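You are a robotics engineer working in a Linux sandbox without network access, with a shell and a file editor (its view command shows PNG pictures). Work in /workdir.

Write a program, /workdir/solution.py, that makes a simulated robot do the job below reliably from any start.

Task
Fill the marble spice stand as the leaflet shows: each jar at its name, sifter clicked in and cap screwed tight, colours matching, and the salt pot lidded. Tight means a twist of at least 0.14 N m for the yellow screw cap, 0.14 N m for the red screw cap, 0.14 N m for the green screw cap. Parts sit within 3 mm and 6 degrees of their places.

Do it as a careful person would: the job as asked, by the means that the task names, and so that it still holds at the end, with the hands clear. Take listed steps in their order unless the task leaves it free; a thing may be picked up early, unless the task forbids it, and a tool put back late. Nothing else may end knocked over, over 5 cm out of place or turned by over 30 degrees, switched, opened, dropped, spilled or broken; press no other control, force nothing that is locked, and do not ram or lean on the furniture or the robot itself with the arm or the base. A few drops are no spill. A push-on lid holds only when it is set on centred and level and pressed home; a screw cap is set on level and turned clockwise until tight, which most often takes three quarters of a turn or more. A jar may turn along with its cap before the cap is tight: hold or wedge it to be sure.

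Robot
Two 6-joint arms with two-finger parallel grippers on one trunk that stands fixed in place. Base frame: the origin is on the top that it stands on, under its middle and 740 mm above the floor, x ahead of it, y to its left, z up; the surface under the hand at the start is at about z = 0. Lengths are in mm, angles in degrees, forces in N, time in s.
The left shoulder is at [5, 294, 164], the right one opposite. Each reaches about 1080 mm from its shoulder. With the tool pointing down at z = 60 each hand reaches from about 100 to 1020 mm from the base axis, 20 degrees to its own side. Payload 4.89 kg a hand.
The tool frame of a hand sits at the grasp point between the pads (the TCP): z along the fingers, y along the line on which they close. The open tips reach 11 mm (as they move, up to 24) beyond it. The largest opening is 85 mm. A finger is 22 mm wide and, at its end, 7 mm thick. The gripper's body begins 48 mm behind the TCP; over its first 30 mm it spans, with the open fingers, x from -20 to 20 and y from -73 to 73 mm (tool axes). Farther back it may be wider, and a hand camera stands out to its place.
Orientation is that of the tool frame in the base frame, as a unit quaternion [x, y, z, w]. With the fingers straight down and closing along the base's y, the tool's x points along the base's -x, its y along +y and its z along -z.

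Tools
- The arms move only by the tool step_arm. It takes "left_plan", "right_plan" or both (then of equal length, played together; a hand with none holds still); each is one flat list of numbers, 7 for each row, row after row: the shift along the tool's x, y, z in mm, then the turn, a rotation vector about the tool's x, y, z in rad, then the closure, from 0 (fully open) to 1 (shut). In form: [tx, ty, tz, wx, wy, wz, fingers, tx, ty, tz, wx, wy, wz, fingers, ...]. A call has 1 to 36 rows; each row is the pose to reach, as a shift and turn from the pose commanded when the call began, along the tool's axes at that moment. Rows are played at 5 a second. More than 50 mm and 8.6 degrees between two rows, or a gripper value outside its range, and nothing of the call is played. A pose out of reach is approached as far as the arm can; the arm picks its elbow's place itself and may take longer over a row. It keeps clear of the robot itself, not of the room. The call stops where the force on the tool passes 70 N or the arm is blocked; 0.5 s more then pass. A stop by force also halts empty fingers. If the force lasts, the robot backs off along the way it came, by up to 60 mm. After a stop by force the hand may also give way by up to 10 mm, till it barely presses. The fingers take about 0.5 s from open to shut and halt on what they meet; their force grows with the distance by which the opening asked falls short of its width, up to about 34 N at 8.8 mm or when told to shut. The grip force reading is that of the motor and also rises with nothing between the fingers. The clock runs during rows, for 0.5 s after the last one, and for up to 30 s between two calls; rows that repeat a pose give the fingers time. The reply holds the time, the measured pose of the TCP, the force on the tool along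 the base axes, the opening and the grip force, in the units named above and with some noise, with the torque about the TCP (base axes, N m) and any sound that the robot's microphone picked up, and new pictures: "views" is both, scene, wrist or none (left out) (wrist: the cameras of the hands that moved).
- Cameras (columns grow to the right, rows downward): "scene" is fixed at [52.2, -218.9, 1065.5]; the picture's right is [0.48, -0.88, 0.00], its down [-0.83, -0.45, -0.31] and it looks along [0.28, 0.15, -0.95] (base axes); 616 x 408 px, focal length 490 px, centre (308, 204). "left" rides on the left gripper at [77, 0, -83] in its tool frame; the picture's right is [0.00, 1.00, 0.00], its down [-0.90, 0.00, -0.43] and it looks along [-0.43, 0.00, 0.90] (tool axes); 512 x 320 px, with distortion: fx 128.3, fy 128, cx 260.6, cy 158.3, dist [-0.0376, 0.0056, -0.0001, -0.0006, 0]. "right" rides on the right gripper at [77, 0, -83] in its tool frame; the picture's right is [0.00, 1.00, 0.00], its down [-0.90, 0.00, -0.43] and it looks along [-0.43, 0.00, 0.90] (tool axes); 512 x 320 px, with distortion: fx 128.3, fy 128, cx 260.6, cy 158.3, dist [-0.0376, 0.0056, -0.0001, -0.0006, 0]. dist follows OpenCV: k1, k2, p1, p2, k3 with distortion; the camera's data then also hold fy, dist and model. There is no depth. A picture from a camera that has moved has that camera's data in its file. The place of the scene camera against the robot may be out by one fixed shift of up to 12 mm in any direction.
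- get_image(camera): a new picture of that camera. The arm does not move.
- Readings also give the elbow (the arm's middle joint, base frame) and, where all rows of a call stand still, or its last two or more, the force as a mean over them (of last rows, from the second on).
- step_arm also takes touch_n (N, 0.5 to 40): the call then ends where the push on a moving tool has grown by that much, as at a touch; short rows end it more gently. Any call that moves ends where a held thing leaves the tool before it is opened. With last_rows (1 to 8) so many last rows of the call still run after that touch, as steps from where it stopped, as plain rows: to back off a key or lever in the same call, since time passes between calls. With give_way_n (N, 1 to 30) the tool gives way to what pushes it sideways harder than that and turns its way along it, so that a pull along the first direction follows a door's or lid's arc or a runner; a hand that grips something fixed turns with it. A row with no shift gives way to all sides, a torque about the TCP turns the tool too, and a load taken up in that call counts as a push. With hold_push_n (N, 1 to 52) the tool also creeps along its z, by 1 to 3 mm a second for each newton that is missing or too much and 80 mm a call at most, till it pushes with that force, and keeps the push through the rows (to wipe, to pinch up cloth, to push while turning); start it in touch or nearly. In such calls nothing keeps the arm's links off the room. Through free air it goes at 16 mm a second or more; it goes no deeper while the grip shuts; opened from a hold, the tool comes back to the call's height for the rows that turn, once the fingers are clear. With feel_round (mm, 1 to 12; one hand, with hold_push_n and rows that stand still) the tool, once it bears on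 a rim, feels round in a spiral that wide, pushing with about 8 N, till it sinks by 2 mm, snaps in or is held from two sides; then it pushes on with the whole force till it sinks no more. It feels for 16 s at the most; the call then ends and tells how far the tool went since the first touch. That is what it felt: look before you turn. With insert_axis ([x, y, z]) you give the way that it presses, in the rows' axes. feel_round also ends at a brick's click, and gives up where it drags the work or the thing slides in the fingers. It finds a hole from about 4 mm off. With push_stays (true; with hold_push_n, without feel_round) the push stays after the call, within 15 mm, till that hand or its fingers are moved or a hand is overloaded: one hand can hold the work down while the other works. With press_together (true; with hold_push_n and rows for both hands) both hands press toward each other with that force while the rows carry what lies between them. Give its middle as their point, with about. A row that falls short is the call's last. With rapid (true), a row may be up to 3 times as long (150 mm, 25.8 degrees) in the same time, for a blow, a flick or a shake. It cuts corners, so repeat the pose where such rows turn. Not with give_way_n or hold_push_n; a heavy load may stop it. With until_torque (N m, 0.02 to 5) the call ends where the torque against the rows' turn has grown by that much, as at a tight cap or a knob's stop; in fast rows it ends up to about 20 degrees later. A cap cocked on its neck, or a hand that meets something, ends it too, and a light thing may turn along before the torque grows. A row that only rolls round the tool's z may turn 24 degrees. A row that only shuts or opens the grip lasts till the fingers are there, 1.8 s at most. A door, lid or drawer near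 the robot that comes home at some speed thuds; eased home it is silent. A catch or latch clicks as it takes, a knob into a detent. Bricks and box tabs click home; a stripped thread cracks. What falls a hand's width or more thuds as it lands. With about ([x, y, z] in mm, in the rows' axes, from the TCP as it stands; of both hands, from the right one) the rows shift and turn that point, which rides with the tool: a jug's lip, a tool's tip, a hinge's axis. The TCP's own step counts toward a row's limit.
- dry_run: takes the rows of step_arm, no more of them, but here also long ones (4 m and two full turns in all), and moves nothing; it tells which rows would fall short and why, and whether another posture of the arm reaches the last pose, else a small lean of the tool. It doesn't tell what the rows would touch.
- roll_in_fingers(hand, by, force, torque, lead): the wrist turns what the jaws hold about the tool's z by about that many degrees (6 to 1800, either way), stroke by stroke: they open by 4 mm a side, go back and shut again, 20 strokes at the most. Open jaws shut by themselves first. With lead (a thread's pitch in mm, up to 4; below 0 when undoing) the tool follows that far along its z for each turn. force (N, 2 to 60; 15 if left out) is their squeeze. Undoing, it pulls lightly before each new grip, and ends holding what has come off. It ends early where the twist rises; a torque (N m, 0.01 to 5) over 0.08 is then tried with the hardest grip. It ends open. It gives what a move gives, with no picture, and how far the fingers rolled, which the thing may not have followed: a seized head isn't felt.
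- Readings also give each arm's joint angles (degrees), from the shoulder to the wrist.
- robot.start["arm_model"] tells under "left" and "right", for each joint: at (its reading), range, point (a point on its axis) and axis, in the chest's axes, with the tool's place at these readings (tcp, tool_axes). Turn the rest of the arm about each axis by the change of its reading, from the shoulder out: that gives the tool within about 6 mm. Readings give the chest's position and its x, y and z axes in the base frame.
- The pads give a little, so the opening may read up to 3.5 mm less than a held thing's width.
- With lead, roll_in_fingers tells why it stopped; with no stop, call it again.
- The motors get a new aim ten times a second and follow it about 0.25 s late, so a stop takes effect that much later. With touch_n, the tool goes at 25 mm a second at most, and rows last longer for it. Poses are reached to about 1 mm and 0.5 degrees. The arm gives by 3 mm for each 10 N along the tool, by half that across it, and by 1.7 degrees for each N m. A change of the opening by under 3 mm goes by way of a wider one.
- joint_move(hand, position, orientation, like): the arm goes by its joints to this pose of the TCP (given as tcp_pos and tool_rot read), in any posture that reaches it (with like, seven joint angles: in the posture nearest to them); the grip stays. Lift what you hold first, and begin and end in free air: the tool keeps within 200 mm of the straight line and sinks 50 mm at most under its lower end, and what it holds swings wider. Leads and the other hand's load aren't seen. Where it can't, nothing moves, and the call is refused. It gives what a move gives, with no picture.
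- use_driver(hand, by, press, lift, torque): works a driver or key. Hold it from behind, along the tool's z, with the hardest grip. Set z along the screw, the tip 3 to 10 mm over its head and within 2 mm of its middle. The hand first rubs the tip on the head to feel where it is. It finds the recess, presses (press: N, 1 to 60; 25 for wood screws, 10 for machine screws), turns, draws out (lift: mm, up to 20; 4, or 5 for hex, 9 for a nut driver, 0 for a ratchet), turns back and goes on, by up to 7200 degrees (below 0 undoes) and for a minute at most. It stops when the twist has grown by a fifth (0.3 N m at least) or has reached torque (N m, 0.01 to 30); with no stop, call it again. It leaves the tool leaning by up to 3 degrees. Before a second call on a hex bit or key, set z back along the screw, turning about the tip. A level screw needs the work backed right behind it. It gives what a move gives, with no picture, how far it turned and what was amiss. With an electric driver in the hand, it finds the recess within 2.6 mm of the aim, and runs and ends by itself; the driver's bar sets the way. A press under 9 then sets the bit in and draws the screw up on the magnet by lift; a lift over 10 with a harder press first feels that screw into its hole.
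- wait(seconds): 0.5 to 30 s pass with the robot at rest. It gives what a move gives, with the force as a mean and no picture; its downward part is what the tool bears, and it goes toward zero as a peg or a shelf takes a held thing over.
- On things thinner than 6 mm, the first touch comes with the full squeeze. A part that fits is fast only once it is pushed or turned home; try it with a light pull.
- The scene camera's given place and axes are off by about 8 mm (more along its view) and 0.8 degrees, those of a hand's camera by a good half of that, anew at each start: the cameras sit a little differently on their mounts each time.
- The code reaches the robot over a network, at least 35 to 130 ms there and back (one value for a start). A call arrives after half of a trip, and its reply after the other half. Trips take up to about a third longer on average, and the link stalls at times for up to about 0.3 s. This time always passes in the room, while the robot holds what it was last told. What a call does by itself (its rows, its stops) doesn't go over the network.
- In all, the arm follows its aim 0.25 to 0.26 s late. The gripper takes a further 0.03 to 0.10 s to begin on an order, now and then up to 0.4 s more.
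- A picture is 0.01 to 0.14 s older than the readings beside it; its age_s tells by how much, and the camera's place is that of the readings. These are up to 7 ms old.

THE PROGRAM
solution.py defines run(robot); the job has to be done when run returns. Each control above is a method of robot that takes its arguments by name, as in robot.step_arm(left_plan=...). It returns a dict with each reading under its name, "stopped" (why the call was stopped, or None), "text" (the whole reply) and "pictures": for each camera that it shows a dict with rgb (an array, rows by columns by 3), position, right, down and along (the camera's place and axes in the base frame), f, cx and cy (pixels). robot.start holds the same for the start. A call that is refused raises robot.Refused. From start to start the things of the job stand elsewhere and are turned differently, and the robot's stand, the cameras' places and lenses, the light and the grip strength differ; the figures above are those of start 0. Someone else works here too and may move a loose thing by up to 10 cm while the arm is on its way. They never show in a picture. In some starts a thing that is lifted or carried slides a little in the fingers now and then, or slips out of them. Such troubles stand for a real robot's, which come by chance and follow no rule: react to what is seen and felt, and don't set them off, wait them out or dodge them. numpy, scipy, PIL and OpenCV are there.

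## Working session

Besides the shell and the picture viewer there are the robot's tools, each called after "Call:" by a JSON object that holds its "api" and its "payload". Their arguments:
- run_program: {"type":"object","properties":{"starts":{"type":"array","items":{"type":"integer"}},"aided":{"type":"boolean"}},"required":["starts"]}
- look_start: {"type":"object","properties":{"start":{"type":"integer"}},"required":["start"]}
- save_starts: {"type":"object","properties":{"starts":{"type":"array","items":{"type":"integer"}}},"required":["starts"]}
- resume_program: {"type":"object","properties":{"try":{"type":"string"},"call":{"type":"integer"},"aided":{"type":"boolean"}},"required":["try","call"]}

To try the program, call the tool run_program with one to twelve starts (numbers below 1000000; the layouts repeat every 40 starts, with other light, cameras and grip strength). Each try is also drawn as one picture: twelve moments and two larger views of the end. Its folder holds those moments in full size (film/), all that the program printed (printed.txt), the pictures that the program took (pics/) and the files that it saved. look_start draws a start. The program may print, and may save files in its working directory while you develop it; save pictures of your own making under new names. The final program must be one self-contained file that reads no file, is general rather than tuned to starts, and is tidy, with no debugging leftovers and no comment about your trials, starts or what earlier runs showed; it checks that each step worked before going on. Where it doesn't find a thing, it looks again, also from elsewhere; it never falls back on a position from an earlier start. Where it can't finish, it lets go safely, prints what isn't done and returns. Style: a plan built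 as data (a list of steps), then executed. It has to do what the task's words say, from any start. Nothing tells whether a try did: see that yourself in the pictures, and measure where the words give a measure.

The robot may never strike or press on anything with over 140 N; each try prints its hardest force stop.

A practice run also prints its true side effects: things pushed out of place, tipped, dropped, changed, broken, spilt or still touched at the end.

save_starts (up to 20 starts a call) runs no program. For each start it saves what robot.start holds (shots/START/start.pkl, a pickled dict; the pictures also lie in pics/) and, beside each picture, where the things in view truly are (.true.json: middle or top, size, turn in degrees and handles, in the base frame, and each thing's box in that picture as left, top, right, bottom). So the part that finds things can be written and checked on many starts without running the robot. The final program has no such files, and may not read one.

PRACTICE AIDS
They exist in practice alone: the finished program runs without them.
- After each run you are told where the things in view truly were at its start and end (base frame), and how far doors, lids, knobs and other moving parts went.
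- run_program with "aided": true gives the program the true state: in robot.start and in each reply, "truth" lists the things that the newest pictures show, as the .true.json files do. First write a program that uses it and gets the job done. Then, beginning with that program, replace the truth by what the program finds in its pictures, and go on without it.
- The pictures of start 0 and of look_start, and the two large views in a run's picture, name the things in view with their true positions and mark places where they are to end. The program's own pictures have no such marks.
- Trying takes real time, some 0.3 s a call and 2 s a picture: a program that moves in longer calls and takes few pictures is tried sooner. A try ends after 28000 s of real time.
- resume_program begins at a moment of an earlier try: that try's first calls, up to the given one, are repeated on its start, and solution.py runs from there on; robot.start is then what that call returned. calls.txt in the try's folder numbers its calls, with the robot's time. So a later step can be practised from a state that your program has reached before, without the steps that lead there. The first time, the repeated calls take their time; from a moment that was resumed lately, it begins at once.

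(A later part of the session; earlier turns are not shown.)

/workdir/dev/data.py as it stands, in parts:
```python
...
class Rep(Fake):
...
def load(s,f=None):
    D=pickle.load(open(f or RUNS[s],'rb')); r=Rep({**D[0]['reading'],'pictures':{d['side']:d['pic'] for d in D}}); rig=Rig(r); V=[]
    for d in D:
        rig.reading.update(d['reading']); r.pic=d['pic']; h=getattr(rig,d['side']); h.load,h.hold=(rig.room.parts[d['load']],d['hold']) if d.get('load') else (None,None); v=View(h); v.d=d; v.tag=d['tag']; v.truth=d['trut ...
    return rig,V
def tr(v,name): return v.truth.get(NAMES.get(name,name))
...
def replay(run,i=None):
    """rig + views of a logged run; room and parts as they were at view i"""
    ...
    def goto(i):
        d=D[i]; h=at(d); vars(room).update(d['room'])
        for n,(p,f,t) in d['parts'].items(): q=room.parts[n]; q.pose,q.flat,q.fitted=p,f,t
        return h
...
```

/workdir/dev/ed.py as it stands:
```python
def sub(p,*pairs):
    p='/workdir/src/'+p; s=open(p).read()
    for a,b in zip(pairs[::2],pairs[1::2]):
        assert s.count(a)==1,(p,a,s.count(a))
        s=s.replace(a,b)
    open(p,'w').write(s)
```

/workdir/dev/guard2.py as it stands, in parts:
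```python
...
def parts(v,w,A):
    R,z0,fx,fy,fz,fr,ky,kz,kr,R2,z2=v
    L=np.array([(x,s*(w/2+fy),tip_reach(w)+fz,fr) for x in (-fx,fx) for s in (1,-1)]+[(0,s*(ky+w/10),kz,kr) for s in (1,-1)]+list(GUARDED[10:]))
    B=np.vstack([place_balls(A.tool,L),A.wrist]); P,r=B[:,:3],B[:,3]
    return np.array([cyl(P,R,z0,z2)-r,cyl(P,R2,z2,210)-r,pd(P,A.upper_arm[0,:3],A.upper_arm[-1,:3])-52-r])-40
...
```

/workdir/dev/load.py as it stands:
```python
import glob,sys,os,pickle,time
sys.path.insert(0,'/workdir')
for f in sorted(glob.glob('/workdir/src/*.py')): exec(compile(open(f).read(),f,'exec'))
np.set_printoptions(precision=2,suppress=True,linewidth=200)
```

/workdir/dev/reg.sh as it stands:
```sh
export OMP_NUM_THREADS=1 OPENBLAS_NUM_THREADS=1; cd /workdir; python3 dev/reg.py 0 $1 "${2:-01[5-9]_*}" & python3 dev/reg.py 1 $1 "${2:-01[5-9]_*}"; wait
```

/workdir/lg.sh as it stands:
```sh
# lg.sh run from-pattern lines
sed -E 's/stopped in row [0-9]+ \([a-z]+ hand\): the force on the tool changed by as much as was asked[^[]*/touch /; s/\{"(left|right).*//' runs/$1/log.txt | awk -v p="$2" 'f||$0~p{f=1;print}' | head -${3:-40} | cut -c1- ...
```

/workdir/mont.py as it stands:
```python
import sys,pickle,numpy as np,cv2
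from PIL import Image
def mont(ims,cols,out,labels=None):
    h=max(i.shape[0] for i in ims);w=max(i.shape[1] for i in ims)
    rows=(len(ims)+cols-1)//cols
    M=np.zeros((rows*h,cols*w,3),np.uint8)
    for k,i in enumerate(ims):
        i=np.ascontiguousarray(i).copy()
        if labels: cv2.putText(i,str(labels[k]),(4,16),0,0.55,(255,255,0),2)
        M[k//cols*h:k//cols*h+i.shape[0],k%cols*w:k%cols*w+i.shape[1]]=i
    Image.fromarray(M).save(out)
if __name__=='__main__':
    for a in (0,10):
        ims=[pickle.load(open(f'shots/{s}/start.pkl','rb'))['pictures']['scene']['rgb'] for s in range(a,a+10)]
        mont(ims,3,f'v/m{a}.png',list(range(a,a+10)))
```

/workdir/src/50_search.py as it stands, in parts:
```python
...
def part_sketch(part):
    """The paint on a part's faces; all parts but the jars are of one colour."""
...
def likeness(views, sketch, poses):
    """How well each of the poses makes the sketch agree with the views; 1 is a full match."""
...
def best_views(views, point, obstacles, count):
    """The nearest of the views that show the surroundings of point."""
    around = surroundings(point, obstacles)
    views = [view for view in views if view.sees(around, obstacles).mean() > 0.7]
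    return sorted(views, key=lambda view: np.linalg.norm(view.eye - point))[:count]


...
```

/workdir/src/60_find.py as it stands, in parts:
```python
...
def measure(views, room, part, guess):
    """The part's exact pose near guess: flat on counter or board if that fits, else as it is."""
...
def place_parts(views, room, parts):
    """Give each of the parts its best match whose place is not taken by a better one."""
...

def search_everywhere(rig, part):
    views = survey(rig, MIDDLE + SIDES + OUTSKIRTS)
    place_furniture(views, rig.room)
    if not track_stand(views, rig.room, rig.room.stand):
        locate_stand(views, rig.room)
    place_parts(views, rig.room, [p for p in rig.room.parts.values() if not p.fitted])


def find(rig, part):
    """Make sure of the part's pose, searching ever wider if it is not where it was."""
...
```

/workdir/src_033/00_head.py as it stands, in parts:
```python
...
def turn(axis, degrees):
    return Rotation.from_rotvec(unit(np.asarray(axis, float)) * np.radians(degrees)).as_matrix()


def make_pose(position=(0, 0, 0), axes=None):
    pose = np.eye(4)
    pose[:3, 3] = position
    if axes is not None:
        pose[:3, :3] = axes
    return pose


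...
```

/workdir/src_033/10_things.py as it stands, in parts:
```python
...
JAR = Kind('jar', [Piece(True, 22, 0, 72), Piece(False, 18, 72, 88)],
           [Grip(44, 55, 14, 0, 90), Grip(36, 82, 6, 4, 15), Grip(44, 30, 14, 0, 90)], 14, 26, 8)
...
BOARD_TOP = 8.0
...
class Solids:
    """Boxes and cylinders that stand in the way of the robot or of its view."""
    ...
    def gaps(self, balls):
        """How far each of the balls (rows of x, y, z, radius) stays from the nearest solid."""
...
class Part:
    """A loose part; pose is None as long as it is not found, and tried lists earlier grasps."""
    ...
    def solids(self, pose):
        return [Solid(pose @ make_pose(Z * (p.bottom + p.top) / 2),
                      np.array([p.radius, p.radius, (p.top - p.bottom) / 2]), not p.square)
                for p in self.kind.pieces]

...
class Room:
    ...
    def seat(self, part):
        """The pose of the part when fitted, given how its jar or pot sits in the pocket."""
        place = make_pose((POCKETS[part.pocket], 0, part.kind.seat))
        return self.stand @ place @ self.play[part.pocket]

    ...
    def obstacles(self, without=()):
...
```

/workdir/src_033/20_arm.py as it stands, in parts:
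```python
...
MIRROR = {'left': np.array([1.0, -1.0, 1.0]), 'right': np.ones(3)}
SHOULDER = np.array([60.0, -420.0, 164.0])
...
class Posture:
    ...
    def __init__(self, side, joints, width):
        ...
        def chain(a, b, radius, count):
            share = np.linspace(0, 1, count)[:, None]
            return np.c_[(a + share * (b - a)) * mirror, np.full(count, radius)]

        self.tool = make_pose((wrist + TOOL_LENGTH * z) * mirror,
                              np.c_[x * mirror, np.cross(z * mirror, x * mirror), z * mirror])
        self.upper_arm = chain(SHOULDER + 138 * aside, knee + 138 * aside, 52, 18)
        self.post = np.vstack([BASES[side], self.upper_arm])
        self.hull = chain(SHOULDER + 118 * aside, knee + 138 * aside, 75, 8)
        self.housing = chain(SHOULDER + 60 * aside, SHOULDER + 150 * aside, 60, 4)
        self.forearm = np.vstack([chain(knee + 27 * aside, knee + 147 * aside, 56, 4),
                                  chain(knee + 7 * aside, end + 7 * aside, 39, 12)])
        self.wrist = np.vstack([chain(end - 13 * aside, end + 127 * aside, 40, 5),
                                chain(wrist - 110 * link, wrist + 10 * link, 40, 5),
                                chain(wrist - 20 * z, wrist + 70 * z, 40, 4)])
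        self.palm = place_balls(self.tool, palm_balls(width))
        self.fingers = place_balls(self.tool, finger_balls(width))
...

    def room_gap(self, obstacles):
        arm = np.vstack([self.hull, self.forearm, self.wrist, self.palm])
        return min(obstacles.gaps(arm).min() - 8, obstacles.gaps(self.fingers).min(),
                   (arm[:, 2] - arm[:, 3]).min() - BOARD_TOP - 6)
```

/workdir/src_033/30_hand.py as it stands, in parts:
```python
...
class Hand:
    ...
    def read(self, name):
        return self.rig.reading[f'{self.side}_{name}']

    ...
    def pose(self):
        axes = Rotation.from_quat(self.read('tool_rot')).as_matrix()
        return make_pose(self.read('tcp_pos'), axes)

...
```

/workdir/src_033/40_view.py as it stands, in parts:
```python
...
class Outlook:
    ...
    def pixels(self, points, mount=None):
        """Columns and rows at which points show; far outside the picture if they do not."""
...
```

```bash
cd /workdir && cat > dev/hub.py <<'EOF'
exec(open('dev/data.py').read())
np.set_printoptions(precision=1,suppress=True,linewidth=200)
J=Part('j',JAR,'red'); out=[]
for f in sorted(glob.glob('runs/0*/data.pkl')):
    run=f.split('/')[1]
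    try: D=pickle.load(open(f,'rb'))
    except Exception: continue
    if not isinstance(D,list) or 'truth' not in D[0]: continue
    for n in ('square turmeric jar','square paprika jar','square parsley jar'):
        for side in ('left','right'):
            best=None
            for i,(a,b) in enumerate(zip(D,D[1:])):
                t=a['truth'].get(n)
                if not t or t['tilt']>3 or np.hypot(t['centre'][0]-60,abs(t['centre'][1])-420)>260: continue
                if a.get('load') or b.get('load'): continue
                ja,jb=(np.array(d['reading'][side+'_joint angles']) for d in (a,b))
                S=Solids(J.solids(make_pose(np.array(t['centre'])-Z*44,turn(Z,t['yaw']))))
                sg=1 if side=='right' else 1
                pans=np.radians(np.linspace(ja[0],jb[0],12)); 
                d=[S.gaps(np.array([np.r_[(SHOULDER+off*np.array([-np.sin(p),np.cos(p),0]))*MIRROR[side],0] for p in pans])) for off in (118,138,158)]
                k=d[1].argmin()
                nxt=next((e['truth'][n] for e in D[i+1:i+5] if e['truth'][n] is not t and e['truth'][n]['centre']!=t['centre']),t)
                row=(d[1].min(),d[0].min(),d[2].min(),run,i,side,n,t['centre'],round(ja[1]+(jb[1]-ja[1])*k/11),round(np.linalg.norm(np.array(nxt['centre'])-t['centre'])))
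                if best is None or row<best: best=row
            if best and best[0]<104: out.append(best)
for r in sorted(out): print(f'138:{r[0]:.0f} 118:{r[1]:.0f} 158:{r[2]:.0f}',*r[3:8],'lift',r[8],'moved',r[9])
EOF
python3 dev/hub.py
```

```text
Traceback (most recent call last):
  File "/workdir/dev/hub.py", line 8, in <module>
    if not isinstance(D,list) or 'truth' not in D[0]: continue
                                                ~^^^
IndexError: list index out of range
```

```bash
cd /workdir && sed -i "s/if not isinstance(D,list) or/if not isinstance(D,list) or not D or/" dev/hub.py && python3 dev/hub.py
```

```text
138:76 118:77 158:78 013_start26 1 left square parsley jar [133.0, 303.0, 44.0] lift -27 moved 30
138:77 118:77 158:78 017_start26 1 left square parsley jar [133.0, 303.0, 44.0] lift -26 moved 30
138:78 118:90 158:71 033_start64 41 left square turmeric jar [237.0, 339.0, 52.0] lift -26 moved 42
138:79 118:76 158:86 017_start15 29 left square parsley jar [162.0, 353.0, 52.0] lift -46 moved 13
138:82 118:93 158:75 023_start24 19 left square turmeric jar [233.0, 334.0, 52.0] lift -35 moved 8
138:87 118:99 158:79 011_start19 13 left square parsley jar [63.0, 221.0, 44.0] lift -22 moved 0
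138:87 118:99 158:79 023_start19 13 left square parsley jar [63.0, 221.0, 44.0] lift -29 moved 0
138:87 118:99 158:79 032_start59 13 left square parsley jar [63.0, 221.0, 44.0] lift -29 moved 0
138:89 118:104 158:76 032_start47 36 left square turmeric jar [110.0, 206.0, 58.0] lift 3 moved 0
138:89 118:85 158:97 013_start55 19 left square parsley jar [162.0, 353.0, 52.0] lift -22 moved 0
138:90 118:105 158:77 016_start7 24 left square turmeric jar [111.0, 205.0, 58.0] lift 3 moved 0
138:90 118:93 158:90 023_start18 14 left square parsley jar [172.0, 303.0, 44.0] lift -26 moved 0
138:90 118:95 158:89 011_start2 13 left square turmeric jar [220.0, 358.0, 52.0] lift -49 moved 0
138:93 118:96 158:94 032_start33 13 left square parsley jar [132.0, 275.0, 44.0] lift -30 moved 0
138:95 118:94 158:99 016_start12 32 left square parsley jar [202.0, 427.0, 44.0] lift -41 moved 0
138:95 118:94 158:99 033_start52 19 left square parsley jar [202.0, 427.0, 44.0] lift -41 moved 0
138:96 118:111 158:83 023_start25 19 left square turmeric jar [209.0, 254.0, 52.0] lift -29 moved 0
138:97 118:97 158:101 015_start1 30 left square parsley jar [189.0, 351.0, 44.0] lift -40 moved 0
138:98 118:97 158:102 017_start1 29 left square parsley jar [189.0, 351.0, 44.0] lift -40 moved 0
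138:99 118:98 158:103 016_start1 28 left square parsley jar [189.0, 351.0, 44.0] lift -39 moved 0
138:99 118:112 158:87 033_start52 19 left square turmeric jar [186.0, 241.0, 44.0] lift -34 moved 0
138:101 118:116 158:88 032_start48 19 left square turmeric jar [227.0, 264.0, 52.0] lift -23 moved 0
138:103 118:103 158:106 017_start35 39 left square parsley jar [202.0, 361.0, 44.0] lift -38 moved 0
```

```bash
cd /workdir && python3 - <<'EOF'
exec(open('dev/ed.py').read())
sub('20_arm.py','chain(SHOULDER + 118 * aside, knee + 138 * aside, 75, 8)','chain(SHOULDER + 138 * aside, knee + 138 * aside, 75, 8)')
EOF
cat dev/forty.sh dev/feas.py; time sh dev/forty.sh 2>&1 | tail -50 | cut -c1-220
```

```text
export OMP_NUM_THREADS=1 OPENBLAS_NUM_THREADS=1; python3 $1 $(seq 0 19) > /tmp/o1 2>&1 & python3 $1 $(seq 20 39) >/tmp/o2 2>&1; wait; cat /tmp/o1 /tmp/o2
exec(open('dev/data.py').read())
import json
def full_truth(s):
    T=truth(s)
    for k in RUNS:
        if k%40==s:
            T0=pickle.load(open(RUNS[k],'rb'))[9]['truth']; T={**T0,**T}
    return T
def fake_rig(s):
    st=pickle.load(open(f'shots/{s}/start.pkl','rb')); rig=Rig(Fake(st)); room=rig.room; T=full_truth(s); room_from_truth(room,T)
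    for side,n in (('left','beige jar board'),('right','grey cap board')):
        room.boards[side]=make_pose((*T[n]['centre'][:2],0),turn(Z,T[n]['yaw']+90)) if n in T else make_pose((1320,330,0))
    W=[t['centre'] for f in glob.glob(f'shots/{s}/pics/*.true.json') for t in json.load(open(f))['things'] if t['name']=='whiting steak']
    y=np.mean(W,axis=0)[1] if W else room.boards['left'][1,3]+200
    y=max(420,20+50*round((y-20)/50)) if W else y
    room.dish=make_pose((616,y,0)); room.left_wall=y+165
    for p in room.parts.values():
        if p.pose is not None:
            p.flat=tilt_of(p.pose)<2.5
            L=pickle.load(open('dev/lying.pkl','rb'))
            if (s,p.name) in L: p.pose=L[s,p.name]
            elif not p.flat:
                m=p.middle; b=room.beside_boards(np.array([m,m+X,m+Y])); d=np.array([b[1]-b[0],b[2]-b[0],0])
                R=turn(np.cross(Z,d)+1e-6*X,tilt_of(p.pose))@turn(Z,heading(p.pose[:3,0])); p.pose=make_pose(m-R[:,2]*p.height/2,R)
                p.pose=shifted(p.pose,-Z*min(p.lowest(p.pose),0))
    for h in rig.hands: rig.robot.put(h.side,make_pose((400,-300*MIRROR[h.side][1],340),pointing_down(0)))
    rig.reading.update(rig.robot.st)
    return rig
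if __name__=='__main__':
  for s in [int(a) for a in sys.argv[1:]]:
    rig=fake_rig(s); room=rig.room; o=[]; t0=time.time()
    for p in (p for step in PLAN for p in sorted((room.parts[n] for n in step.parts),key=lambda p:0 if p.pose is None else min(h.distance_to(p.middle) for h in rig.hands))):
        tag=p.name[:3]+p.kind.name[0]
        if p.pose is None: pass
        else:
            for _ in range(4):
                try:
                    g,direct=choose_grasp(rig,p); h=g.hand; back=standoff(p,g.hold)
                    h.set_fingers(g.opening); top,before,pose=way_in(h,g.pose,back); h.travel(top,[before,pose]); h.slide(before); h.slide(pose); h.set_fingers(g.grip.width)
                    h.load,h.grip,h.hold=p,g.grip,g.hold; h.withdraw(back)
                    if direct:
                        P=seat_pose(h,p,g.grip,g.hold); h.travel(h.raised(P)); h.slide(P); release(h); h.withdraw(); break
                    P=rest_pose(g.hand,p,g.grip,g.hold)
                    if P is None: P=rest_pose(g.hand,p,g.grip,g.hold,90)
                    h.travel(h.raised(P),way_in(h,P,back)); h.slide(P); release(h,16); h.withdraw(back)
                except Trouble as e: o.append(f'{tag} {e}'); [setattr(h,'load',None) for h in rig.hands]; break
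                lean=180-tilt_of(g.hold)
                if lean>45 or p.kind.grips.index(g.grip): o.append(f'{tag}({g.hand.side[0]} l{lean:.0f}'+['',' neck',' low'][p.kind.grips.index(g.grip)]+')')
                p.flat=tilt_of(p.pose)<1
            else: o.append(tag+' NOSEAT')
        p.fitted=True; p.pose=room.seat(p)
    (o or time.time()-t0>30) and print(s,' '.join(o),f'{time.time()-t0:.0f}s',flush=True)
python3.13: can't open file '/workdir/0': [Errno 2] No such file or directory
python3.13: can't open file '/workdir/20': [Errno 2] No such file or directory
real	0m0.032s
user	0m0.030s
sys	0m0.027s
```

```bash
cd /workdir && time sh dev/forty.sh dev/feas.py 2>&1 | tail -50 | cut -c1-220
```

```text
2 parj(l l30 neck) 19s
6 turj(l l105 neck) turj(r l50) 19s
7 parj there is no clear way for the left hand 24s
12 parj(l l30 neck) 14s
14 papj(l l75) papj(l l60) 13s
21 parj(l l120 neck) parj(l l70) 18s
26 papj(l l75) 15s
35 turj(l l105) turj(r l60) 18s
37 papj(l l75) papj(l l60) 15s
38 papj(l l75) 16s
39 parj(r l90) parj(l l50) 17s
real	4m41.983s
user	9m10.844s
sys	0m0.731s
```

```bash
cd /workdir && python3 - <<'EOF'
exec(open('dev/ed.py').read())
sub('20_arm.py','''        self.hull = chain(SHOULDER + 138 * aside, knee + 138 * aside, 75, 8)
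''','''        self.hub = chain(SHOULDER + 138 * aside, knee + 138 * aside, 83, 1)
        self.hull = chain(SHOULDER + 138 * aside, knee + 138 * aside, 75, 8)[1:]
''','''    def room_gap(self, obstacles):
        arm = np.vstack([self.hull, self.forearm, self.wrist, self.palm])
        return min(obstacles.gaps(arm).min() - 8, obstacles.gaps(self.fingers).min(),
                   (arm[:, 2] - arm[:, 3]).min() - BOARD_TOP - 6)
''','''    def room_gap(self, obstacles):
        """Room left to the obstacles; the hub's counts threefold, as it cannot leave its circle."""
        arm = np.vstack([self.hull, self.forearm, self.wrist, self.palm])
        return min(obstacles.gaps(arm).min() - 8, obstacles.gaps(self.fingers).min(),
                   3 * obstacles.gaps(self.hub).min(),
                   (arm[:, 2] - arm[:, 3]).min() - BOARD_TOP - 6)
''')
sub('60_find.py','''def search_everywhere(rig, part):''','''def search_seat(rig, part):
    part.pose = rig.room.seat(part)


def search_everywhere(rig, part):''')
EOF
sh lg.sh 033_start60 'find_stand' 40 200; sh lg.sh 033_start40 'INJECTED' 200 150 | grep -n -i "trouble\|inject\|attempt" | head -40
```

```text
 393.0 #206   find_stand 
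 402.4 #212     > l  | None heard: thud, thud [187.7 -43.9 284. ] F [ 0.2 -0.6  0.4] w 51.8 
 403.8 #213     INJECTED parsley jar at [244.5   6.6 296.9] stand [280.2  14.3]
 403.8 #213     TROUBLE in find_stand : the parsley jar has left the fingers l [188.2 -43.5 284.1] F [-1.2  0.5 -0.8] w 0.3 r [ 404.1 -260.6  299.7] F [0.2 0.5 1.1] w 85.0
 409.7 #215 attempt =========== parsley jar
 418.5 #221   inspect v84 False [188.2 -43.6  47.6] flat False err [-240.8 -208.6   25.6] tilt 0.4/90
 426.1 #227   inspect v87 False [188.2 -43.6  47.6] flat False err [-240.8 -208.6   25.6] tilt 0.4/90
 426.1 #227   search_around parsley jar
 434.8 #233     adopt v90 parsley jar score 0.72 [428.8 164.4  22.6] err [-0.2 -0.6  0.6] tilt 90.8/90
 442.5 #239   inspect v93 True [428.4 164.4  22.4] flat False err [-0.6 -0.6  0.4] tilt 90.3/90
 442.5 #239   take left grip 44 open 68 lean 50 tooltilt 40 yaw -104
 456.4 #244     track_part v94 parsley jar agreed 0.63 moved [ 0.4  0.  -0.8] err [-0.2 -0.6 -0.4] tilt 90.3/90
 463.3 #248   take v94 done w 44.1
 465.5 #249   set_down 
 465.5 #250     check_hold v95 err [ 0.3 -0.7 -0. ] tilt 90.3/90 gripz 61.1
 478.6 #253     > l touch_n=3 | touch [374.  156.1  61.3] F [ 0.  -0.1  0.4] w 44.1 
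 480.0 #254     release v95 [373.9 156.2  61.3]
 489.7 #261   inspect v98 True [380.  159.8  44. ] flat True err [ 0.  -0.2 -0. ] tilt 0.0/0 dyaw -0.2
 489.7 #261   take left grip 44 open 68 lean 0 tooltilt 0 yaw -150
 499.9 #265     track_part v99 parsley jar agreed 0.97 moved [-0.  -0.3 -0. ] err [-0.  -0.5 -0. ] tilt 0.0/0 dyaw 0.1
 509.8 #272   take v99 done w 43.9
 512.0 #274   check_hold v100 err [-0.  -0.1  0. ] tilt 0.0/0 dyaw 0.1 gripz 63.2
 514.5 #276   track_stand v101 False stand err [47.2 47.3] -0.6
 514.5 #276   find_stand 
 520.7 #282     track_stand v104 True stand err [-0.2 -0.6] 0.7
 520.7 #282     locate_stand v104 True stand err [-0.2 -0.6] 0.7
 524.5 #284   track_stand v105 True stand err [-0.3 -0.4] 0.6
 524.5 #284   check_hold v105 err [ 0.3 -0.3 -0.6] tilt 0.5/0 dyaw -0.6 gripz 63.2
 535.2 #289   > l touch_n=7 | touch [195.6 -23.5  77. ] F [ 0.2 -0.3  1.6] w 43.9 
 536.6 #290   release v105 [195.5 -23.5  77. ]
 539.3 #293   track_stand v106 True stand err [-0.1 -0.3] 0.6
 539.3 #293   track_part v106 parsley jar agreed 0.93 moved [-0.9 -0.1  0. ] err [-0.2  0.5 -0. ] tilt 0.0/0 dyaw -0.4
 539.3 #293 attempt =========== turmeric jar
 546.2 #299   inspect v109 True [211.2 165.2  44. ] flat True err [ 0.2  0.2 -0. ] tilt 0.0/0 dyaw -0.6
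 546.2 #299   take left grip 44 open 68 lean 0 tooltilt 0 yaw -75
 552.8 #303     track_part v110 turmeric jar agreed 0.93 moved [-0.1 -0.1 -0. ] err [ 0.1  0.  -0. ] tilt 0.0/0 dyaw 0.3
 561.9 #309   take v110 done w 43.9
 564.1 #311   check_hold v111 err [ 0.  -0.1 -0.4] tilt 0.2/0 dyaw 0.3 gripz 63.5
 567.1 #313   track_stand v112 True stand err [-0.3 -1. ] 0.5
 567.1 #313   check_hold v112 err [-0.3  0.1 -0.1] tilt 0.3/0 dyaw 0.5 gripz 63.5
1: 295.2 #157     INJECTED yellow sifter at [ 239.3 -403.1  147. ] stand [335.6 -64.2]
2: 295.2 #157     TROUBLE in set_down : the yellow sifter has left the fingers l [394.3  19.9 298.8] F [ 0.7 -0.6 -0.7] w 56.3 r [ 249.1 -383.5  145.7] 
3: 300.9 #159 attempt =========== yellow sifter
11: 334.8 #182     INJECTED yellow sifter at [ 265.2 -280.6  149.3] stand [335.6 -64.2]
12: 334.8 #182     TROUBLE in set_down : the yellow sifter has left the fingers l [440.3 418.2 301.5] F [0.4 0.2 0.2] w 56.3 r [ 262.1 -262.6  147.9] F [
13: 337.8 #183 attempt =========== yellow sifter
26: 428.0 #255   TROUBLE in set_on : the yellow sifter is not to be found l [201.  147.7 227.8] F [ 0.9 -0.4 -0.6] w 56.3 r [ 119.1 -170.1  250.1] F [0.2
27: 465.0 #257 attempt =========== green sifter
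48: 549.3 #312 attempt =========== red sifter
61: 630.2 #372 attempt =========== yellow sifter
70: 719.3 #420   TROUBLE in set_on : the yellow sifter is not to be found l [202.4 149.5 229.1] F [ 0.3  0.4 -0.1] w 56.3 r [ 120.4 -169.1  250.1] F [-0.
71: 741.6 #422 attempt =========== yellow sifter
75: 796.3 #464   TROUBLE in set_on : the yellow sifter is not to be found l [198.9 152.1 228.8] F [0.2 0.8 0.4] w 56.3 r [ 119.1 -171.9  251.1] F [ 0.3  
76: 819.0 #466 attempt =========== yellow sifter
82: 873.7 #508   TROUBLE in set_on : the yellow sifter is not to be found l [197.2 147.3 227.8] F [-0.3  0.2 -0.7] w 56.3 r [ 121.8 -171.   248.7] F [ 0.
```

```bash
cd /workdir && python3 - <<'EOF'
exec(open('dev/ed.py').read())
sub('60_find.py','''def search_seat(rig, part):
    part.pose = rig.room.seat(part)


def search_everywhere(rig, part):
''','''def search_everywhere(rig, part):
    """Survey the whole counter; a part that is not on it is next looked for on its seat."""
''','''    place_parts(views, rig.room, [p for p in rig.room.parts.values() if not p.fitted])
''','''    place_parts(views, rig.room, [p for p in rig.room.parts.values() if not p.fitted])
    if part.pose is None:
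        part.pose = rig.room.seat(part)
''')
EOF
cat > /tmp/w.py <<'EOF'
exec(open('dev/data.py').read())
np.set_printoptions(precision=2,suppress=True,linewidth=200)
for run in sys.argv[1:]:
    rig,V=replay(run); room=rig.room; o=[]
    for p in room.parts.values():
        # views made while the part was not yet on its seat but all below it were
        below=[q for q in room.parts.values() if q.pocket==p.pocket and q.kind.seat<p.kind.seat]
        idx=[i for i,v in enumerate(V) if all(v.d['parts'][q.name][2] for q in below) and not v.d['parts'][p.name][2] and v.d.get('load')!=p.name and v.d['part']!=p.name and v.d['part']]
        if not idx: continue
        rig.goto(idx[-1]); p.pose=room.seat(p)
        views=best_views([V[i] for i in idx],p.middle,room.obstacles([p,'stand',*below]),3)
        if len(views)<2: continue
        m=measure(views,room,p,p.pose)
        o.append(f'{p.name} {m.score:.2f}'+(f' d{np.linalg.norm(views[-1].eye-p.middle):.0f} dz {m.pose[2,3]-p.pose[2,3]:.0f}' if m.score>0.15 else ''))
    print(run,' | '.join(o),flush=True)
EOF
export OMP_NUM_THREADS=1 OPENBLAS_NUM_THREADS=1; python3 /tmp/w.py 032_start32 032_start33 032_start34 032_start36 032_start39 032_start47 > /tmp/o1 & python3 /tmp/w.py 032_start48 032_start59 032_start62 032_start69 032_start70 032_start77; wait; cat /tmp/o1
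```

```text
032_start48 turmeric jar 0.00 | paprika jar 0.00 | yellow cap 0.04 | red cap 0.02 | green cap 0.00 | salt pot -0.00
032_start59 turmeric jar 0.00 | paprika jar 0.00 | yellow cap 0.00 | red cap 0.02 | green cap 0.00 | salt pot -0.00
032_start62 turmeric jar 0.00 | paprika jar 0.00 | yellow cap 0.00 | red cap 0.04 | green cap 0.00 | salt pot -0.02
032_start69 turmeric jar -0.00 | paprika jar 0.00 | yellow cap 0.00 | red cap 0.02 | green cap 0.00 | salt pot -0.02
032_start70 turmeric jar 0.00 | paprika jar 0.00 | yellow cap 0.00 | red cap 0.02 | green cap 0.00 | salt pot -0.00
032_start77 turmeric jar 0.00 | paprika jar 0.00 | yellow cap 0.00 | red cap 0.03 | green cap 0.00 | salt pot 0.00
032_start32 turmeric jar 0.00 | paprika jar 0.00 | yellow cap 0.02 | red cap 0.01 | green cap 0.00 | salt pot -0.02
032_start33 turmeric jar 0.00 | paprika jar 0.00 | yellow cap 0.05 | red cap 0.09 | green cap 0.00 | salt pot 0.02
032_start34 paprika jar 0.00 | parsley jar 0.00 | yellow cap 0.00 | red cap 0.02 | green cap 0.00 | salt pot -0.01
032_start36 turmeric jar 0.03 | paprika jar 0.00 | yellow cap 0.00 | red cap 0.00 | green cap 0.00 | salt pot -0.00
032_start39 turmeric jar 0.00 | paprika jar 0.00 | yellow cap 0.00 | red cap 0.04 | green cap 0.00 | salt pot -0.03
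032_start47 paprika jar 0.00 | parsley jar 0.00 | yellow cap 0.00 | red cap 0.03 | green cap 0.00 | salt pot -0.00
```

```bash
cd /workdir && sed -i 's/for p in room.parts.values():$/for p in [p for p in room.parts.values() if p.kind in (SIFTER,LID)]:/; s/q.kind.seat<p.kind.seat\]/q.kind in (JAR,POT)]/; s/ and v.d\[.part.\]!=p.name and v.d\[.part.\]\]/ and v.d["part"] and "press" not in v.tag and (v.d["part"]!=p.name or "look_at_seat" not in v.tag)]/' /tmp/w.py; export OMP_NUM_THREADS=1 OPENBLAS_NUM_THREADS=1; python3 /tmp/w.py 032_start32 032_start33 032_start34 032_start36 032_start39 032_start47 > /tmp/o1 & python3 /tmp/w.py 032_start48 032_start59 032_start62 032_start69 032_start70 032_start77; wait; cat /tmp/o1
```

```text
032_start48 yellow sifter 0.00 | green sifter 0.00 | salt pot lid -0.00
032_start59 yellow sifter 0.00 | green sifter -0.00 | salt pot lid 0.00
032_start62 yellow sifter 0.00 | green sifter 0.00
032_start69 yellow sifter 0.00 | red sifter 0.00 | green sifter 0.00
032_start70 yellow sifter 0.00 | red sifter 0.02 | green sifter 0.00
032_start77 yellow sifter 0.00 | green sifter 0.00 | salt pot lid 0.00
032_start32 yellow sifter 0.00 | red sifter 0.00 | green sifter 0.00
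032_start33 yellow sifter 0.00 | red sifter 0.02 | green sifter 0.00
032_start34 yellow sifter 0.00 | green sifter 0.00
032_start36 yellow sifter 0.00 | red sifter 0.00 | green sifter 0.00 | salt pot lid -0.00
032_start39 yellow sifter 0.00 | green sifter 0.00 | salt pot lid -0.00
032_start47 yellow sifter 0.00 | red sifter 0.05 | green sifter 0.00 | salt pot lid -0.00
```

```bash
cd /workdir; time timeout 575 sh dev/reg.sh r9 '032_start[34]*'; python3 dev/regshow.py r9 4
```

```text
inspect 105 chosen
   insp 032_start48 v97 salt pot err [ 0.1 -0.5 -0.5] tilt 0/0 flat 1 score 0.45 sup 0.77 min 0.75 like 0.58
 best false:
   insp 032_start34 v25 turmeric jar err [  -6.2 -138.6  -26. ] tilt 94/0 flat 0 score 0.20 sup 0.44 min 0.25 like 0.33
   insp 032_start33 v38 paprika jar err [12.9 21.6 -0.9] tilt 11/0 flat 0 score 0.14 sup 0.31 min 0.22 like 0.46
   insp 032_start39 v37 turmeric jar err [  31.9 -142.    -2.1] tilt 4/0 flat 0 score 0.14 sup 0.34 min 0.23 like 0.46
   insp 032_start32 v27 paprika jar err [ -1.9 -24.1  -1.8] tilt 12/0 flat 0 score 0.13 sup 0.29 min 0.20 like 0.44
     parsley jar 11 0.60 0.82 | 0.78 0.89 | 0.76 0.92
     paprika jar 7 0.70 0.90 | 0.79 0.91 | 0.89 0.94
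     turmeric jar 8 0.70 0.78 | 0.87 0.90 | 0.79 0.86
     yellow sifter 12 0.72 0.92 | 0.88 1.00 | 0.80 0.93
     red sifter 15 0.88 0.96 | 0.97 1.00 | 0.91 0.96
     green sifter 12 0.91 0.97 | 0.95 1.00 | 0.96 0.98
     yellow cap 12 0.80 0.88 | 0.88 0.94 | 0.91 0.95
     green cap 7 0.79 0.87 | 0.82 0.90 | 0.96 0.97
     red cap 7 0.87 0.91 | 0.90 0.94 | 0.96 0.97
     salt pot 7 0.45 0.56 | 0.72 0.82 | 0.58 0.66
     salt pot lid 7 0.86 0.93 | 0.91 0.97 | 0.95 0.96
survey 77 chosen
 best false:
   surv 032_start47 v0 paprika jar err [ -420.8 -1028.5    -4.3] tilt 91/0 flat 0 score 0.30 sup 0.64 min 0.62 like 0.47
   surv 032_start39 v0 red cap err [223.8 553.2   8.4] tilt 31/0 flat 0 score 0.29 sup 0.42 min 0.11 like 0.57
   surv 032_start48 v0 green sifter err [  58.9 -103.3    0.6] tilt 38/23 flat 0 score 0.28 sup 0.56 min 0.46 like 0.49
   surv 032_start36 v0 yellow sifter err [ -70.6 -127.7   -9.5] tilt 39/0 flat 0 score 0.28 sup 0.48 min 0.42 like 0.57
     turmeric jar 7 0.40 0.68 | 0.74 0.80 | 0.76 0.96
     paprika jar 7 0.67 0.78 | 0.72 0.81 | 0.88 0.96
     parsley jar 7 0.50 0.59 | 0.69 0.81 | 0.61 0.80
     yellow sifter 7 0.62 0.81 | 0.70 0.86 | 0.87 0.94
     red sifter 7 0.81 0.91 | 0.76 0.93 | 0.90 0.97
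     green sifter 7 0.79 0.89 | 0.83 0.90 | 0.95 0.98
     yellow cap 7 0.63 0.78 | 0.72 0.84 | 0.87 0.93
     red cap 7 0.78 0.84 | 0.81 0.87 | 0.96 0.97
     green cap 7 0.75 0.80 | 0.78 0.84 | 0.95 0.96
     salt pot 7 0.30 0.51 | 0.58 0.70 | 0.53 0.70
     salt pot lid 7 0.88 0.95 | 0.94 0.99 | 0.94 0.97
real	3m35.184s
user	5m58.884s
sys	0m6.129s
```

```bash
cd /workdir && timeout 575 sh dev/reg.sh r9b '0[12][673]_*'; python3 dev/regshow.py r9b 5
```

```text
Traceback (most recent call last):
Traceback (most recent call last):
  File "/workdir/dev/reg.py", line 12, in <module>
    rig,V=replay(run); room=rig.room
          ~~~~~~^^^^^
  File "/workdir/dev/reg.py", line 12, in <module>
    rig,V=replay(run); room=rig.room
          ~~~~~~^^^^^
  File "<string>", line 34, in replay
  File "<string>", line 34, in replay
cv2.error: OpenCV(4.12.0) /io/opencv/modules/imgcodecs/src/loadsave.cpp:1268: error: (-215:Assertion failed) buf.checkVector(1, CV_8U) > 0 in function 'imdecode_'

cv2.error: OpenCV(4.12.0) /io/opencv/modules/imgcodecs/src/loadsave.cpp:1268: error: (-215:Assertion failed) buf.checkVector(1, CV_8U) > 0 in function 'imdecode_'

Traceback (most recent call last):
  File "/workdir/dev/regshow.py", line 3, in <module>
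    O=sum((pickle.load(open(f'/tmp/{sys.argv[1]}{h}.pkl','rb')) for h in (0,1)),[])
  File "/workdir/dev/regshow.py", line 3, in <genexpr>
    O=sum((pickle.load(open(f'/tmp/{sys.argv[1]}{h}.pkl','rb')) for h in (0,1)),[])
                       ~~~~^^^^^^^^^^^^^^^^^^^^^^^^^^^^^^^^^^^
FileNotFoundError: [Errno 2] No such file or directory: '/tmp/r9b0.pkl'
```

```bash
cd /workdir && (sh dev/reg.sh r9b '01[67]_*'; sh dev/reg.sh r9c '023_*'; python3 dev/regshow.py r9b 5; python3 dev/regshow.py r9c 5) > /tmp/reg9.txt 2>&1; cat /tmp/reg9.txt | cut -c1-150
```

```text
Still running in the background as job /tmp/bash_jobs.1000/35fb301219bb (pid 12024).
```

```bash
cut -c1-150 /tmp/reg9.txt
```

```text
inspect 383 chosen
   insp 016_start1 v49 yellow sifter err [-1.  -0.2 -0.1] tilt 20/26 flat 0 score 0.80 sup 0.91 min 0.74 like 0.88
   insp 016_start1 v52 yellow sifter err [-0.6 -0.1 -0.3] tilt 20/26 flat 0 score 0.79 sup 0.91 min 0.72 like 0.88
   insp 016_start1 v78 yellow sifter err [-0.9 -0.3 -0.7] tilt 20/26 flat 0 score 0.84 sup 0.92 min 0.77 like 0.90
   insp 016_start1 v84 yellow sifter err [-1.2 -0.1  0.1] tilt 17/26 flat 0 score 0.80 sup 0.91 min 0.72 like 0.89
   insp 016_start1 v93 yellow sifter err [-1.5  0.1  0.5] tilt 18/26 flat 0 score 0.82 sup 0.90 min 0.71 like 0.92
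   insp 016_start1 v116 yellow sifter err [-1.  -0.1  0.1] tilt 19/26 flat 0 score 0.82 sup 0.92 min 0.75 like 0.89
   insp 016_start1 v122 yellow sifter err [-1.3 -0.1  0.2] tilt 17/26 flat 0 score 0.79 sup 0.88 min 0.75 like 0.90
   insp 016_start1 v125 yellow sifter err [-1.2 -0.1  0.1] tilt 18/26 flat 0 score 0.82 sup 0.90 min 0.72 like 0.91
   insp 016_start1 v131 yellow sifter err [-1.  -0.2 -0.4] tilt 20/26 flat 0 score 0.86 sup 0.93 min 0.79 like 0.92
   insp 016_start1 v160 yellow sifter err [-0.7 -0.1 -0.5] tilt 20/26 flat 0 score 0.79 sup 0.92 min 0.77 like 0.86
   insp 016_start1 v166 yellow sifter err [-1.4 -0.2 -0.2] tilt 17/26 flat 0 score 0.83 sup 0.90 min 0.70 like 0.93
   insp 016_start1 v172 yellow sifter err [-1.2 -0.2  0.3] tilt 19/26 flat 0 score 0.81 sup 0.91 min 0.73 like 0.90
   insp 016_start1 v201 yellow sifter err [-1.3  0.2  0.3] tilt 17/26 flat 0 score 0.84 sup 0.92 min 0.77 like 0.91
   insp 016_start1 v213 yellow sifter err [-1.  -0.2 -0.2] tilt 20/26 flat 0 score 0.82 sup 0.90 min 0.73 like 0.91
   insp 016_start1 v242 yellow sifter err [-1.  -0.2 -0.1] tilt 20/26 flat 0 score 0.82 sup 0.92 min 0.75 like 0.90
   insp 016_start1 v248 yellow sifter err [-1.4 -0.   0.2] tilt 18/26 flat 0 score 0.85 sup 0.91 min 0.73 like 0.93
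   insp 016_start1 v283 yellow sifter err [-1.1 -0.2 -0.1] tilt 18/26 flat 0 score 0.79 sup 0.87 min 0.70 like 0.90
   insp 016_start6 v101 salt pot err [ 0.1  0.  -0.5] tilt 0/0 flat 1 score 0.45 sup 0.73 min 0.55 like 0.62
   insp 017_start1 v42 yellow sifter err [-1.2 -0.2  0.2] tilt 16/26 flat 0 score 0.80 sup 0.88 min 0.69 like 0.91
   insp 016_start10 v91 salt pot lid err [-0.5 -1.2 -1.2] tilt 15/22 flat 0 score 0.59 sup 0.62 min 0.45 like 0.95
   insp 017_start15 v53 red sifter err [-1.2 -0.4 -1.1] tilt 16/25 flat 0 score 0.81 sup 0.90 min 0.79 like 0.90
   insp 017_start21 v84 green sifter err [-0.6  0.5 -1.1] tilt 18/24 flat 0 score 0.79 sup 0.87 min 0.81 like 0.91
 best false:
   insp 017_start21 v50 parsley jar err [28.2 13.8  8.7] tilt 13/90 flat 0 score 0.18 sup 0.30 min 0.25 like 0.60
   insp 017_start38 v28 paprika jar err [ 72.7 -96.5  30.3] tilt 54/90 flat 0 score 0.17 sup 0.38 min 0.16 like 0.27
   insp 017_start21 v30 parsley jar err [-3.7 16.4 36.2] tilt 40/90 flat 0 score 0.16 sup 0.22 min 0.05 like 0.31
   insp 016_start2 v16 turmeric jar err [104.2 -95.6  -7.7] tilt 26/0 flat 0 score 0.15 sup 0.39 min 0.30 like 0.40
   insp 016_start9 v24 turmeric jar err [126.8  57.4  -6.3] tilt 12/0 flat 0 score 0.15 sup 0.34 min 0.24 like 0.43
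     turmeric jar 30 0.51 0.76 | 0.74 0.87 | 0.65 0.88
     paprika jar 37 0.76 0.85 | 0.73 0.89 | 0.86 0.98
     parsley jar 41 0.60 0.79 | 0.71 0.88 | 0.78 0.90
     yellow sifter 78 0.65 0.85 | 0.87 0.94 | 0.66 0.90
     red sifter 50 0.73 0.95 | 0.75 0.99 | 0.81 0.96
     green sifter 26 0.77 0.97 | 0.78 1.00 | 0.88 0.98
     yellow cap 28 0.66 0.85 | 0.78 0.91 | 0.83 0.93
     red cap 21 0.77 0.90 | 0.80 0.93 | 0.91 0.97
     green cap 22 0.74 0.87 | 0.76 0.89 | 0.95 0.98
     salt pot 25 0.45 0.64 | 0.70 0.90 | 0.60 0.70
     salt pot lid 25 0.59 0.94 | 0.62 0.97 | 0.80 0.96
survey 253 chosen
 best false:
   surv 016_start10 v0 red sifter err [310.7 746.7   7.3] tilt 26/21 flat 0 score 0.39 sup 0.54 min 0.28 like 0.73
   surv 016_start2 v0 red cap err [ 74.3 627.5   5.6] tilt 57/0 flat 0 score 0.36 sup 0.55 min 0.39 like 0.64
   surv 017_start26 v0 red cap err [142.5 644.2  10.8] tilt 6/0 flat 0 score 0.35 sup 0.48 min 0.34 like 0.74
   surv 016_start10 v0 red cap err [213.6 556.1  -3.5] tilt 50/0 flat 0 score 0.34 sup 0.50 min 0.32 like 0.69
   surv 017_start37 v0 red cap err [133.2 517.9  10.5] tilt 7/0 flat 0 score 0.30 sup 0.44 min 0.36 like 0.68
     turmeric jar 23 0.57 0.72 | 0.68 0.82 | 0.78 0.95
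     paprika jar 23 0.57 0.79 | 0.66 0.84 | 0.84 0.98
     parsley jar 23 0.47 0.70 | 0.58 0.82 | 0.71 0.90
     yellow sifter 23 0.62 0.83 | 0.71 0.88 | 0.85 0.93
     red sifter 23 0.66 0.86 | 0.70 0.89 | 0.92 0.96
     green sifter 23 0.41 0.85 | 0.50 0.86 | 0.82 0.97
     yellow cap 23 0.62 0.80 | 0.70 0.86 | 0.85 0.94
     red cap 23 0.54 0.85 | 0.63 0.89 | 0.86 0.97
     green cap 23 0.71 0.81 | 0.72 0.86 | 0.92 0.96
     salt pot 23 0.36 0.61 | 0.53 0.80 | 0.53 0.75
     salt pot lid 23 0.64 0.86 | 0.73 0.92 | 0.86 0.94
inspect 179 chosen
   insp 023_start25 v36 turmeric jar err [0.  0.5 0. ] tilt 0/0 flat 1 score 0.43 sup 0.74 min 0.59 like 0.58
   insp 023_start24 v51 red sifter err [-0.1 -0.6 -1.6] tilt 34/38 flat 0 score 0.82 sup 0.87 min 0.72 like 0.94
   insp 023_start29 v114 salt pot lid err [-0.2 -0.3  0. ] tilt 0/0 flat 1 score 0.27 sup 0.90 min 0.85 like 0.30
   insp 023_start29 v117 salt pot lid err [-0.1 -0.3  0. ] tilt 0/0 flat 1 score 0.27 sup 0.91 min 0.85 like 0.30
   insp 023_start29 v123 salt pot lid err [ 1.6 -0.  -8. ] tilt 0/0 flat 1 score 0.00 sup 0.51 min 0.25 like 0.00
 best false:
   insp 023_start19 v32 turmeric jar err [125.6  17.5 -28.3] tilt 97/0 flat 0 score 0.20 sup 0.78 min 0.78 like 0.26
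   insp 023_start30 v39 paprika jar err [  5.9 -18.7 -32.8] tilt 96/0 flat 0 score 0.17 sup 0.37 min 0.30 like 0.45
   insp 023_start24 v37 turmeric jar err [ 13.8  16.4 -36.8] tilt 89/0 flat 0 score 0.15 sup 0.38 min 0.31 like 0.40
   insp 023_start18 v37 turmeric jar err [ 16.7   8.8 -38.9] tilt 84/0 flat 0 score 0.14 sup 0.31 min 0.22 like 0.44
   insp 023_start25 v32 turmeric jar err [ 66.6 -98.7 -20.9] tilt 90/0 flat 0 score 0.14 sup 0.45 min 0.40 like 0.31
     parsley jar 21 0.63 0.79 | 0.78 0.89 | 0.75 0.89
     turmeric jar 15 0.43 0.78 | 0.74 0.87 | 0.58 0.86
     paprika jar 12 0.70 0.86 | 0.78 0.90 | 0.90 0.94
     red sifter 29 0.52 0.92 | 0.78 0.99 | 0.52 0.95
     green sifter 14 0.94 0.97 | 1.00 1.00 | 0.94 0.97
     yellow sifter 24 0.75 0.91 | 0.88 0.99 | 0.81 0.91
     green cap 11 0.78 0.85 | 0.82 0.87 | 0.95 0.97
     red cap 11 0.71 0.90 | 0.87 0.94 | 0.82 0.97
     yellow cap 16 0.67 0.84 | 0.75 0.90 | 0.90 0.94
     salt pot 11 0.48 0.60 | 0.76 0.84 | 0.61 0.70
     salt pot lid 14 0.27 0.90 | 0.86 0.95 | 0.30 0.96
survey 132 chosen
 best false:
   surv 023_start19 v0 red sifter err [  98.6 -391.     4.5] tilt 56/0 flat 0 score 0.34 sup 0.61 min 0.57 like 0.55
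   surv 023_start19 v0 red sifter err [  58.  -394.7    1. ] tilt 50/0 flat 0 score 0.33 sup 0.60 min 0.58 like 0.55
   surv 023_start24 v0 red sifter err [ -62.9 -378.8   -3.6] tilt 49/38 flat 0 score 0.31 sup 0.57 min 0.55 like 0.54
   surv 023_start17 v0 yellow sifter err [145.1 -32.9  -4.2] tilt 38/0 flat 0 score 0.31 sup 0.57 min 0.52 like 0.54
   surv 023_start24 v0 red sifter err [243.8 696.7   4.1] tilt 65/38 flat 0 score 0.29 sup 0.43 min 0.02 like 0.67
     turmeric jar 12 0.26 0.67 | 0.58 0.80 | 0.72 0.93
     paprika jar 12 0.58 0.76 | 0.65 0.81 | 0.82 0.95
     parsley jar 12 0.48 0.57 | 0.61 0.81 | 0.57 0.80
     yellow sifter 12 0.70 0.85 | 0.76 0.90 | 0.83 0.92
     red sifter 12 0.77 0.87 | 0.80 0.89 | 0.90 0.97
     green sifter 12 0.74 0.91 | 0.78 0.93 | 0.95 0.97
     yellow cap 12 0.62 0.82 | 0.70 0.87 | 0.87 0.93
     red cap 12 0.76 0.85 | 0.81 0.88 | 0.83 0.97
     green cap 12 0.68 0.82 | 0.71 0.85 | 0.95 0.96
     salt pot 12 0.36 0.54 | 0.56 0.72 | 0.53 0.72
     salt pot lid 12 0.86 0.92 | 0.90 0.98 | 0.89 0.96
```

```bash
cd /workdir && sh lg.sh 023_start29 '=== salt pot lid' 30 170; cat > /tmp/w.py <<'EOF'
exec(open('dev/data.py').read())
np.set_printoptions(precision=2,suppress=True,linewidth=200)
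rig,V=replay('023_start29',114); room=rig.room; p=room.parts['salt pot lid']; c=np.array(tr(V[114],p.name)['centre'])
ims=[]
for i in (114,115,116,123,126):
    if i>=len(V): continue
    v=V[i]; u=v.pixels(c+[15,0,0]).astype(int); print(i,v.side,v.tag,[h[u[1],u[0]] for h in v.hsv],v.rgb[u[1],u[0]],likeness([v],part_sketch(p),p.pose[None]))
    ims+=[np.clip(v.rgb,0,255).astype(np.uint8)]
mont(ims[:4],2,'v/a.png')
EOF
python3 /tmp/w.py
```

```text
 965.4 #456 attempt =========== salt pot lid
 972.0 #462   track_stand v116 False stand err [-0.2 -0.4] 0.3
 972.0 #462   locate_stand v116 False stand err [-0.2 -0.4] 0.3
 972.0 #462   inspect v116 False [ 435.1 -290.3   22. ] flat True err [ 0.1 -0.3  0. ] tilt 0.0/0
 982.1 #468   track_stand v119 False stand err [-0.2 -0.4] 0.3
 982.1 #468   locate_stand v119 False stand err [-0.2 -0.4] 0.3
 982.1 #468   inspect v119 False [ 435.1 -290.3   22. ] flat True err [ 0.1 -0.3  0. ] tilt 0.0/0
 982.1 #468   search_around salt pot lid
 995.1 #474     adopt v122 salt pot lid score 0.64 [ 435.  -290.5   22. ] err [-0.  -0.5 -0. ] tilt 0.0/0
1003.0 #480   track_stand v125 False stand err [-0.2 -0.4] 0.3
1003.0 #480   locate_stand v125 False stand err [-0.2 -0.4] 0.3
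1003.0 #480   inspect v125 False [ 435.  -290.5   22. ] flat True err [-0.  -0.5 -0. ] tilt 0.0/0
1011.7 #486   track_stand v128 False stand err [-0.2 -0.4] 0.3
1011.7 #486   locate_stand v128 False stand err [-0.2 -0.4] 0.3
1011.7 #486   inspect v128 True [ 434.9 -290.3   22. ] flat True err [-0.1 -0.3 -0. ] tilt 0.0/0
1011.7 #486   take right grip 18 open 42 lean 0 tooltilt 0 yaw 13
1022.4 #490     track_part v129 salt pot lid agreed 0.96 moved [-0.6 -0.1 -0. ] err [-0.7 -0.4 -0. ] tilt 0.0/0
1029.8 #496   take v129 done w 17.9
1031.5 #498   check_hold v130 err [-0.   0.3 -0.3] tilt 0.0/0 gripz 40.5
1039.1 #501   track_stand v131 True stand err [-0.1 -0.6] 0.2
1039.1 #501   check_hold v131 err [-0.8 -0.6 -0.6] tilt 0.3/1 gripz 40.5
1039.1 #501   track_part v131 salt pot agreed 0.48 moved [ 0.5 -0.2  0. ] err [ 1.2 -0.3 -0.5] tilt 0.0/0
1046.8 #505   > r touch_n=7 | touch [142.4 -28.  101.2] F [-0.1 -0.3  0.3] w 17.9 {'head pan, tilt': [-1.5, 66.6]}
1048.2 #506   release v131 [142.4 -28.  101.1]
1055.2 #510   > r touch_n=30 | touch [143.  -27.8 112.9] F [0.2 0.  3.6] w 0.0 {'head pan, tilt': [-1.5, 66.6]}
1056.4 #511   press v131 -0.1635320306432959
1057.7 #513   track_stand v132 True stand err [ 0.2 -0.6] 0.3
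1057.7 #513   track_part v132 salt pot lid agreed 0.81 moved [-0.1  0.6  0. ] err [ 0.4  0.2 -0. ] tilt 0.0/0
1064.5 #515 END cpu 222 views 133
114 right attempt/set_on/inspect [np.float32(23.217255), np.float32(0.5280686), np.float32(0.79590166)] [203. 120.  71.] [0.9]
115 right attempt/set_on/inspect [np.float32(26.1259), np.float32(0.726804), np.float32(2.425)] [194. 108.  53.] [0.01]
116 right attempt/set_on/inspect [np.float32(25.009209), np.float32(0.6826923), np.float32(2.6)] [208. 120.  66.] [-0.02]
123 right attempt/set_on/inspect [np.float32(24.201797), np.float32(0.6555023), np.float32(2.6125)] [209. 123.  72.] [-0.02]
126 right attempt/set_on/inspect [np.float32(24.075241), np.float32(0.5357584), np.float32(0.81640625)] [209. 124.  72.] [0.89]
```

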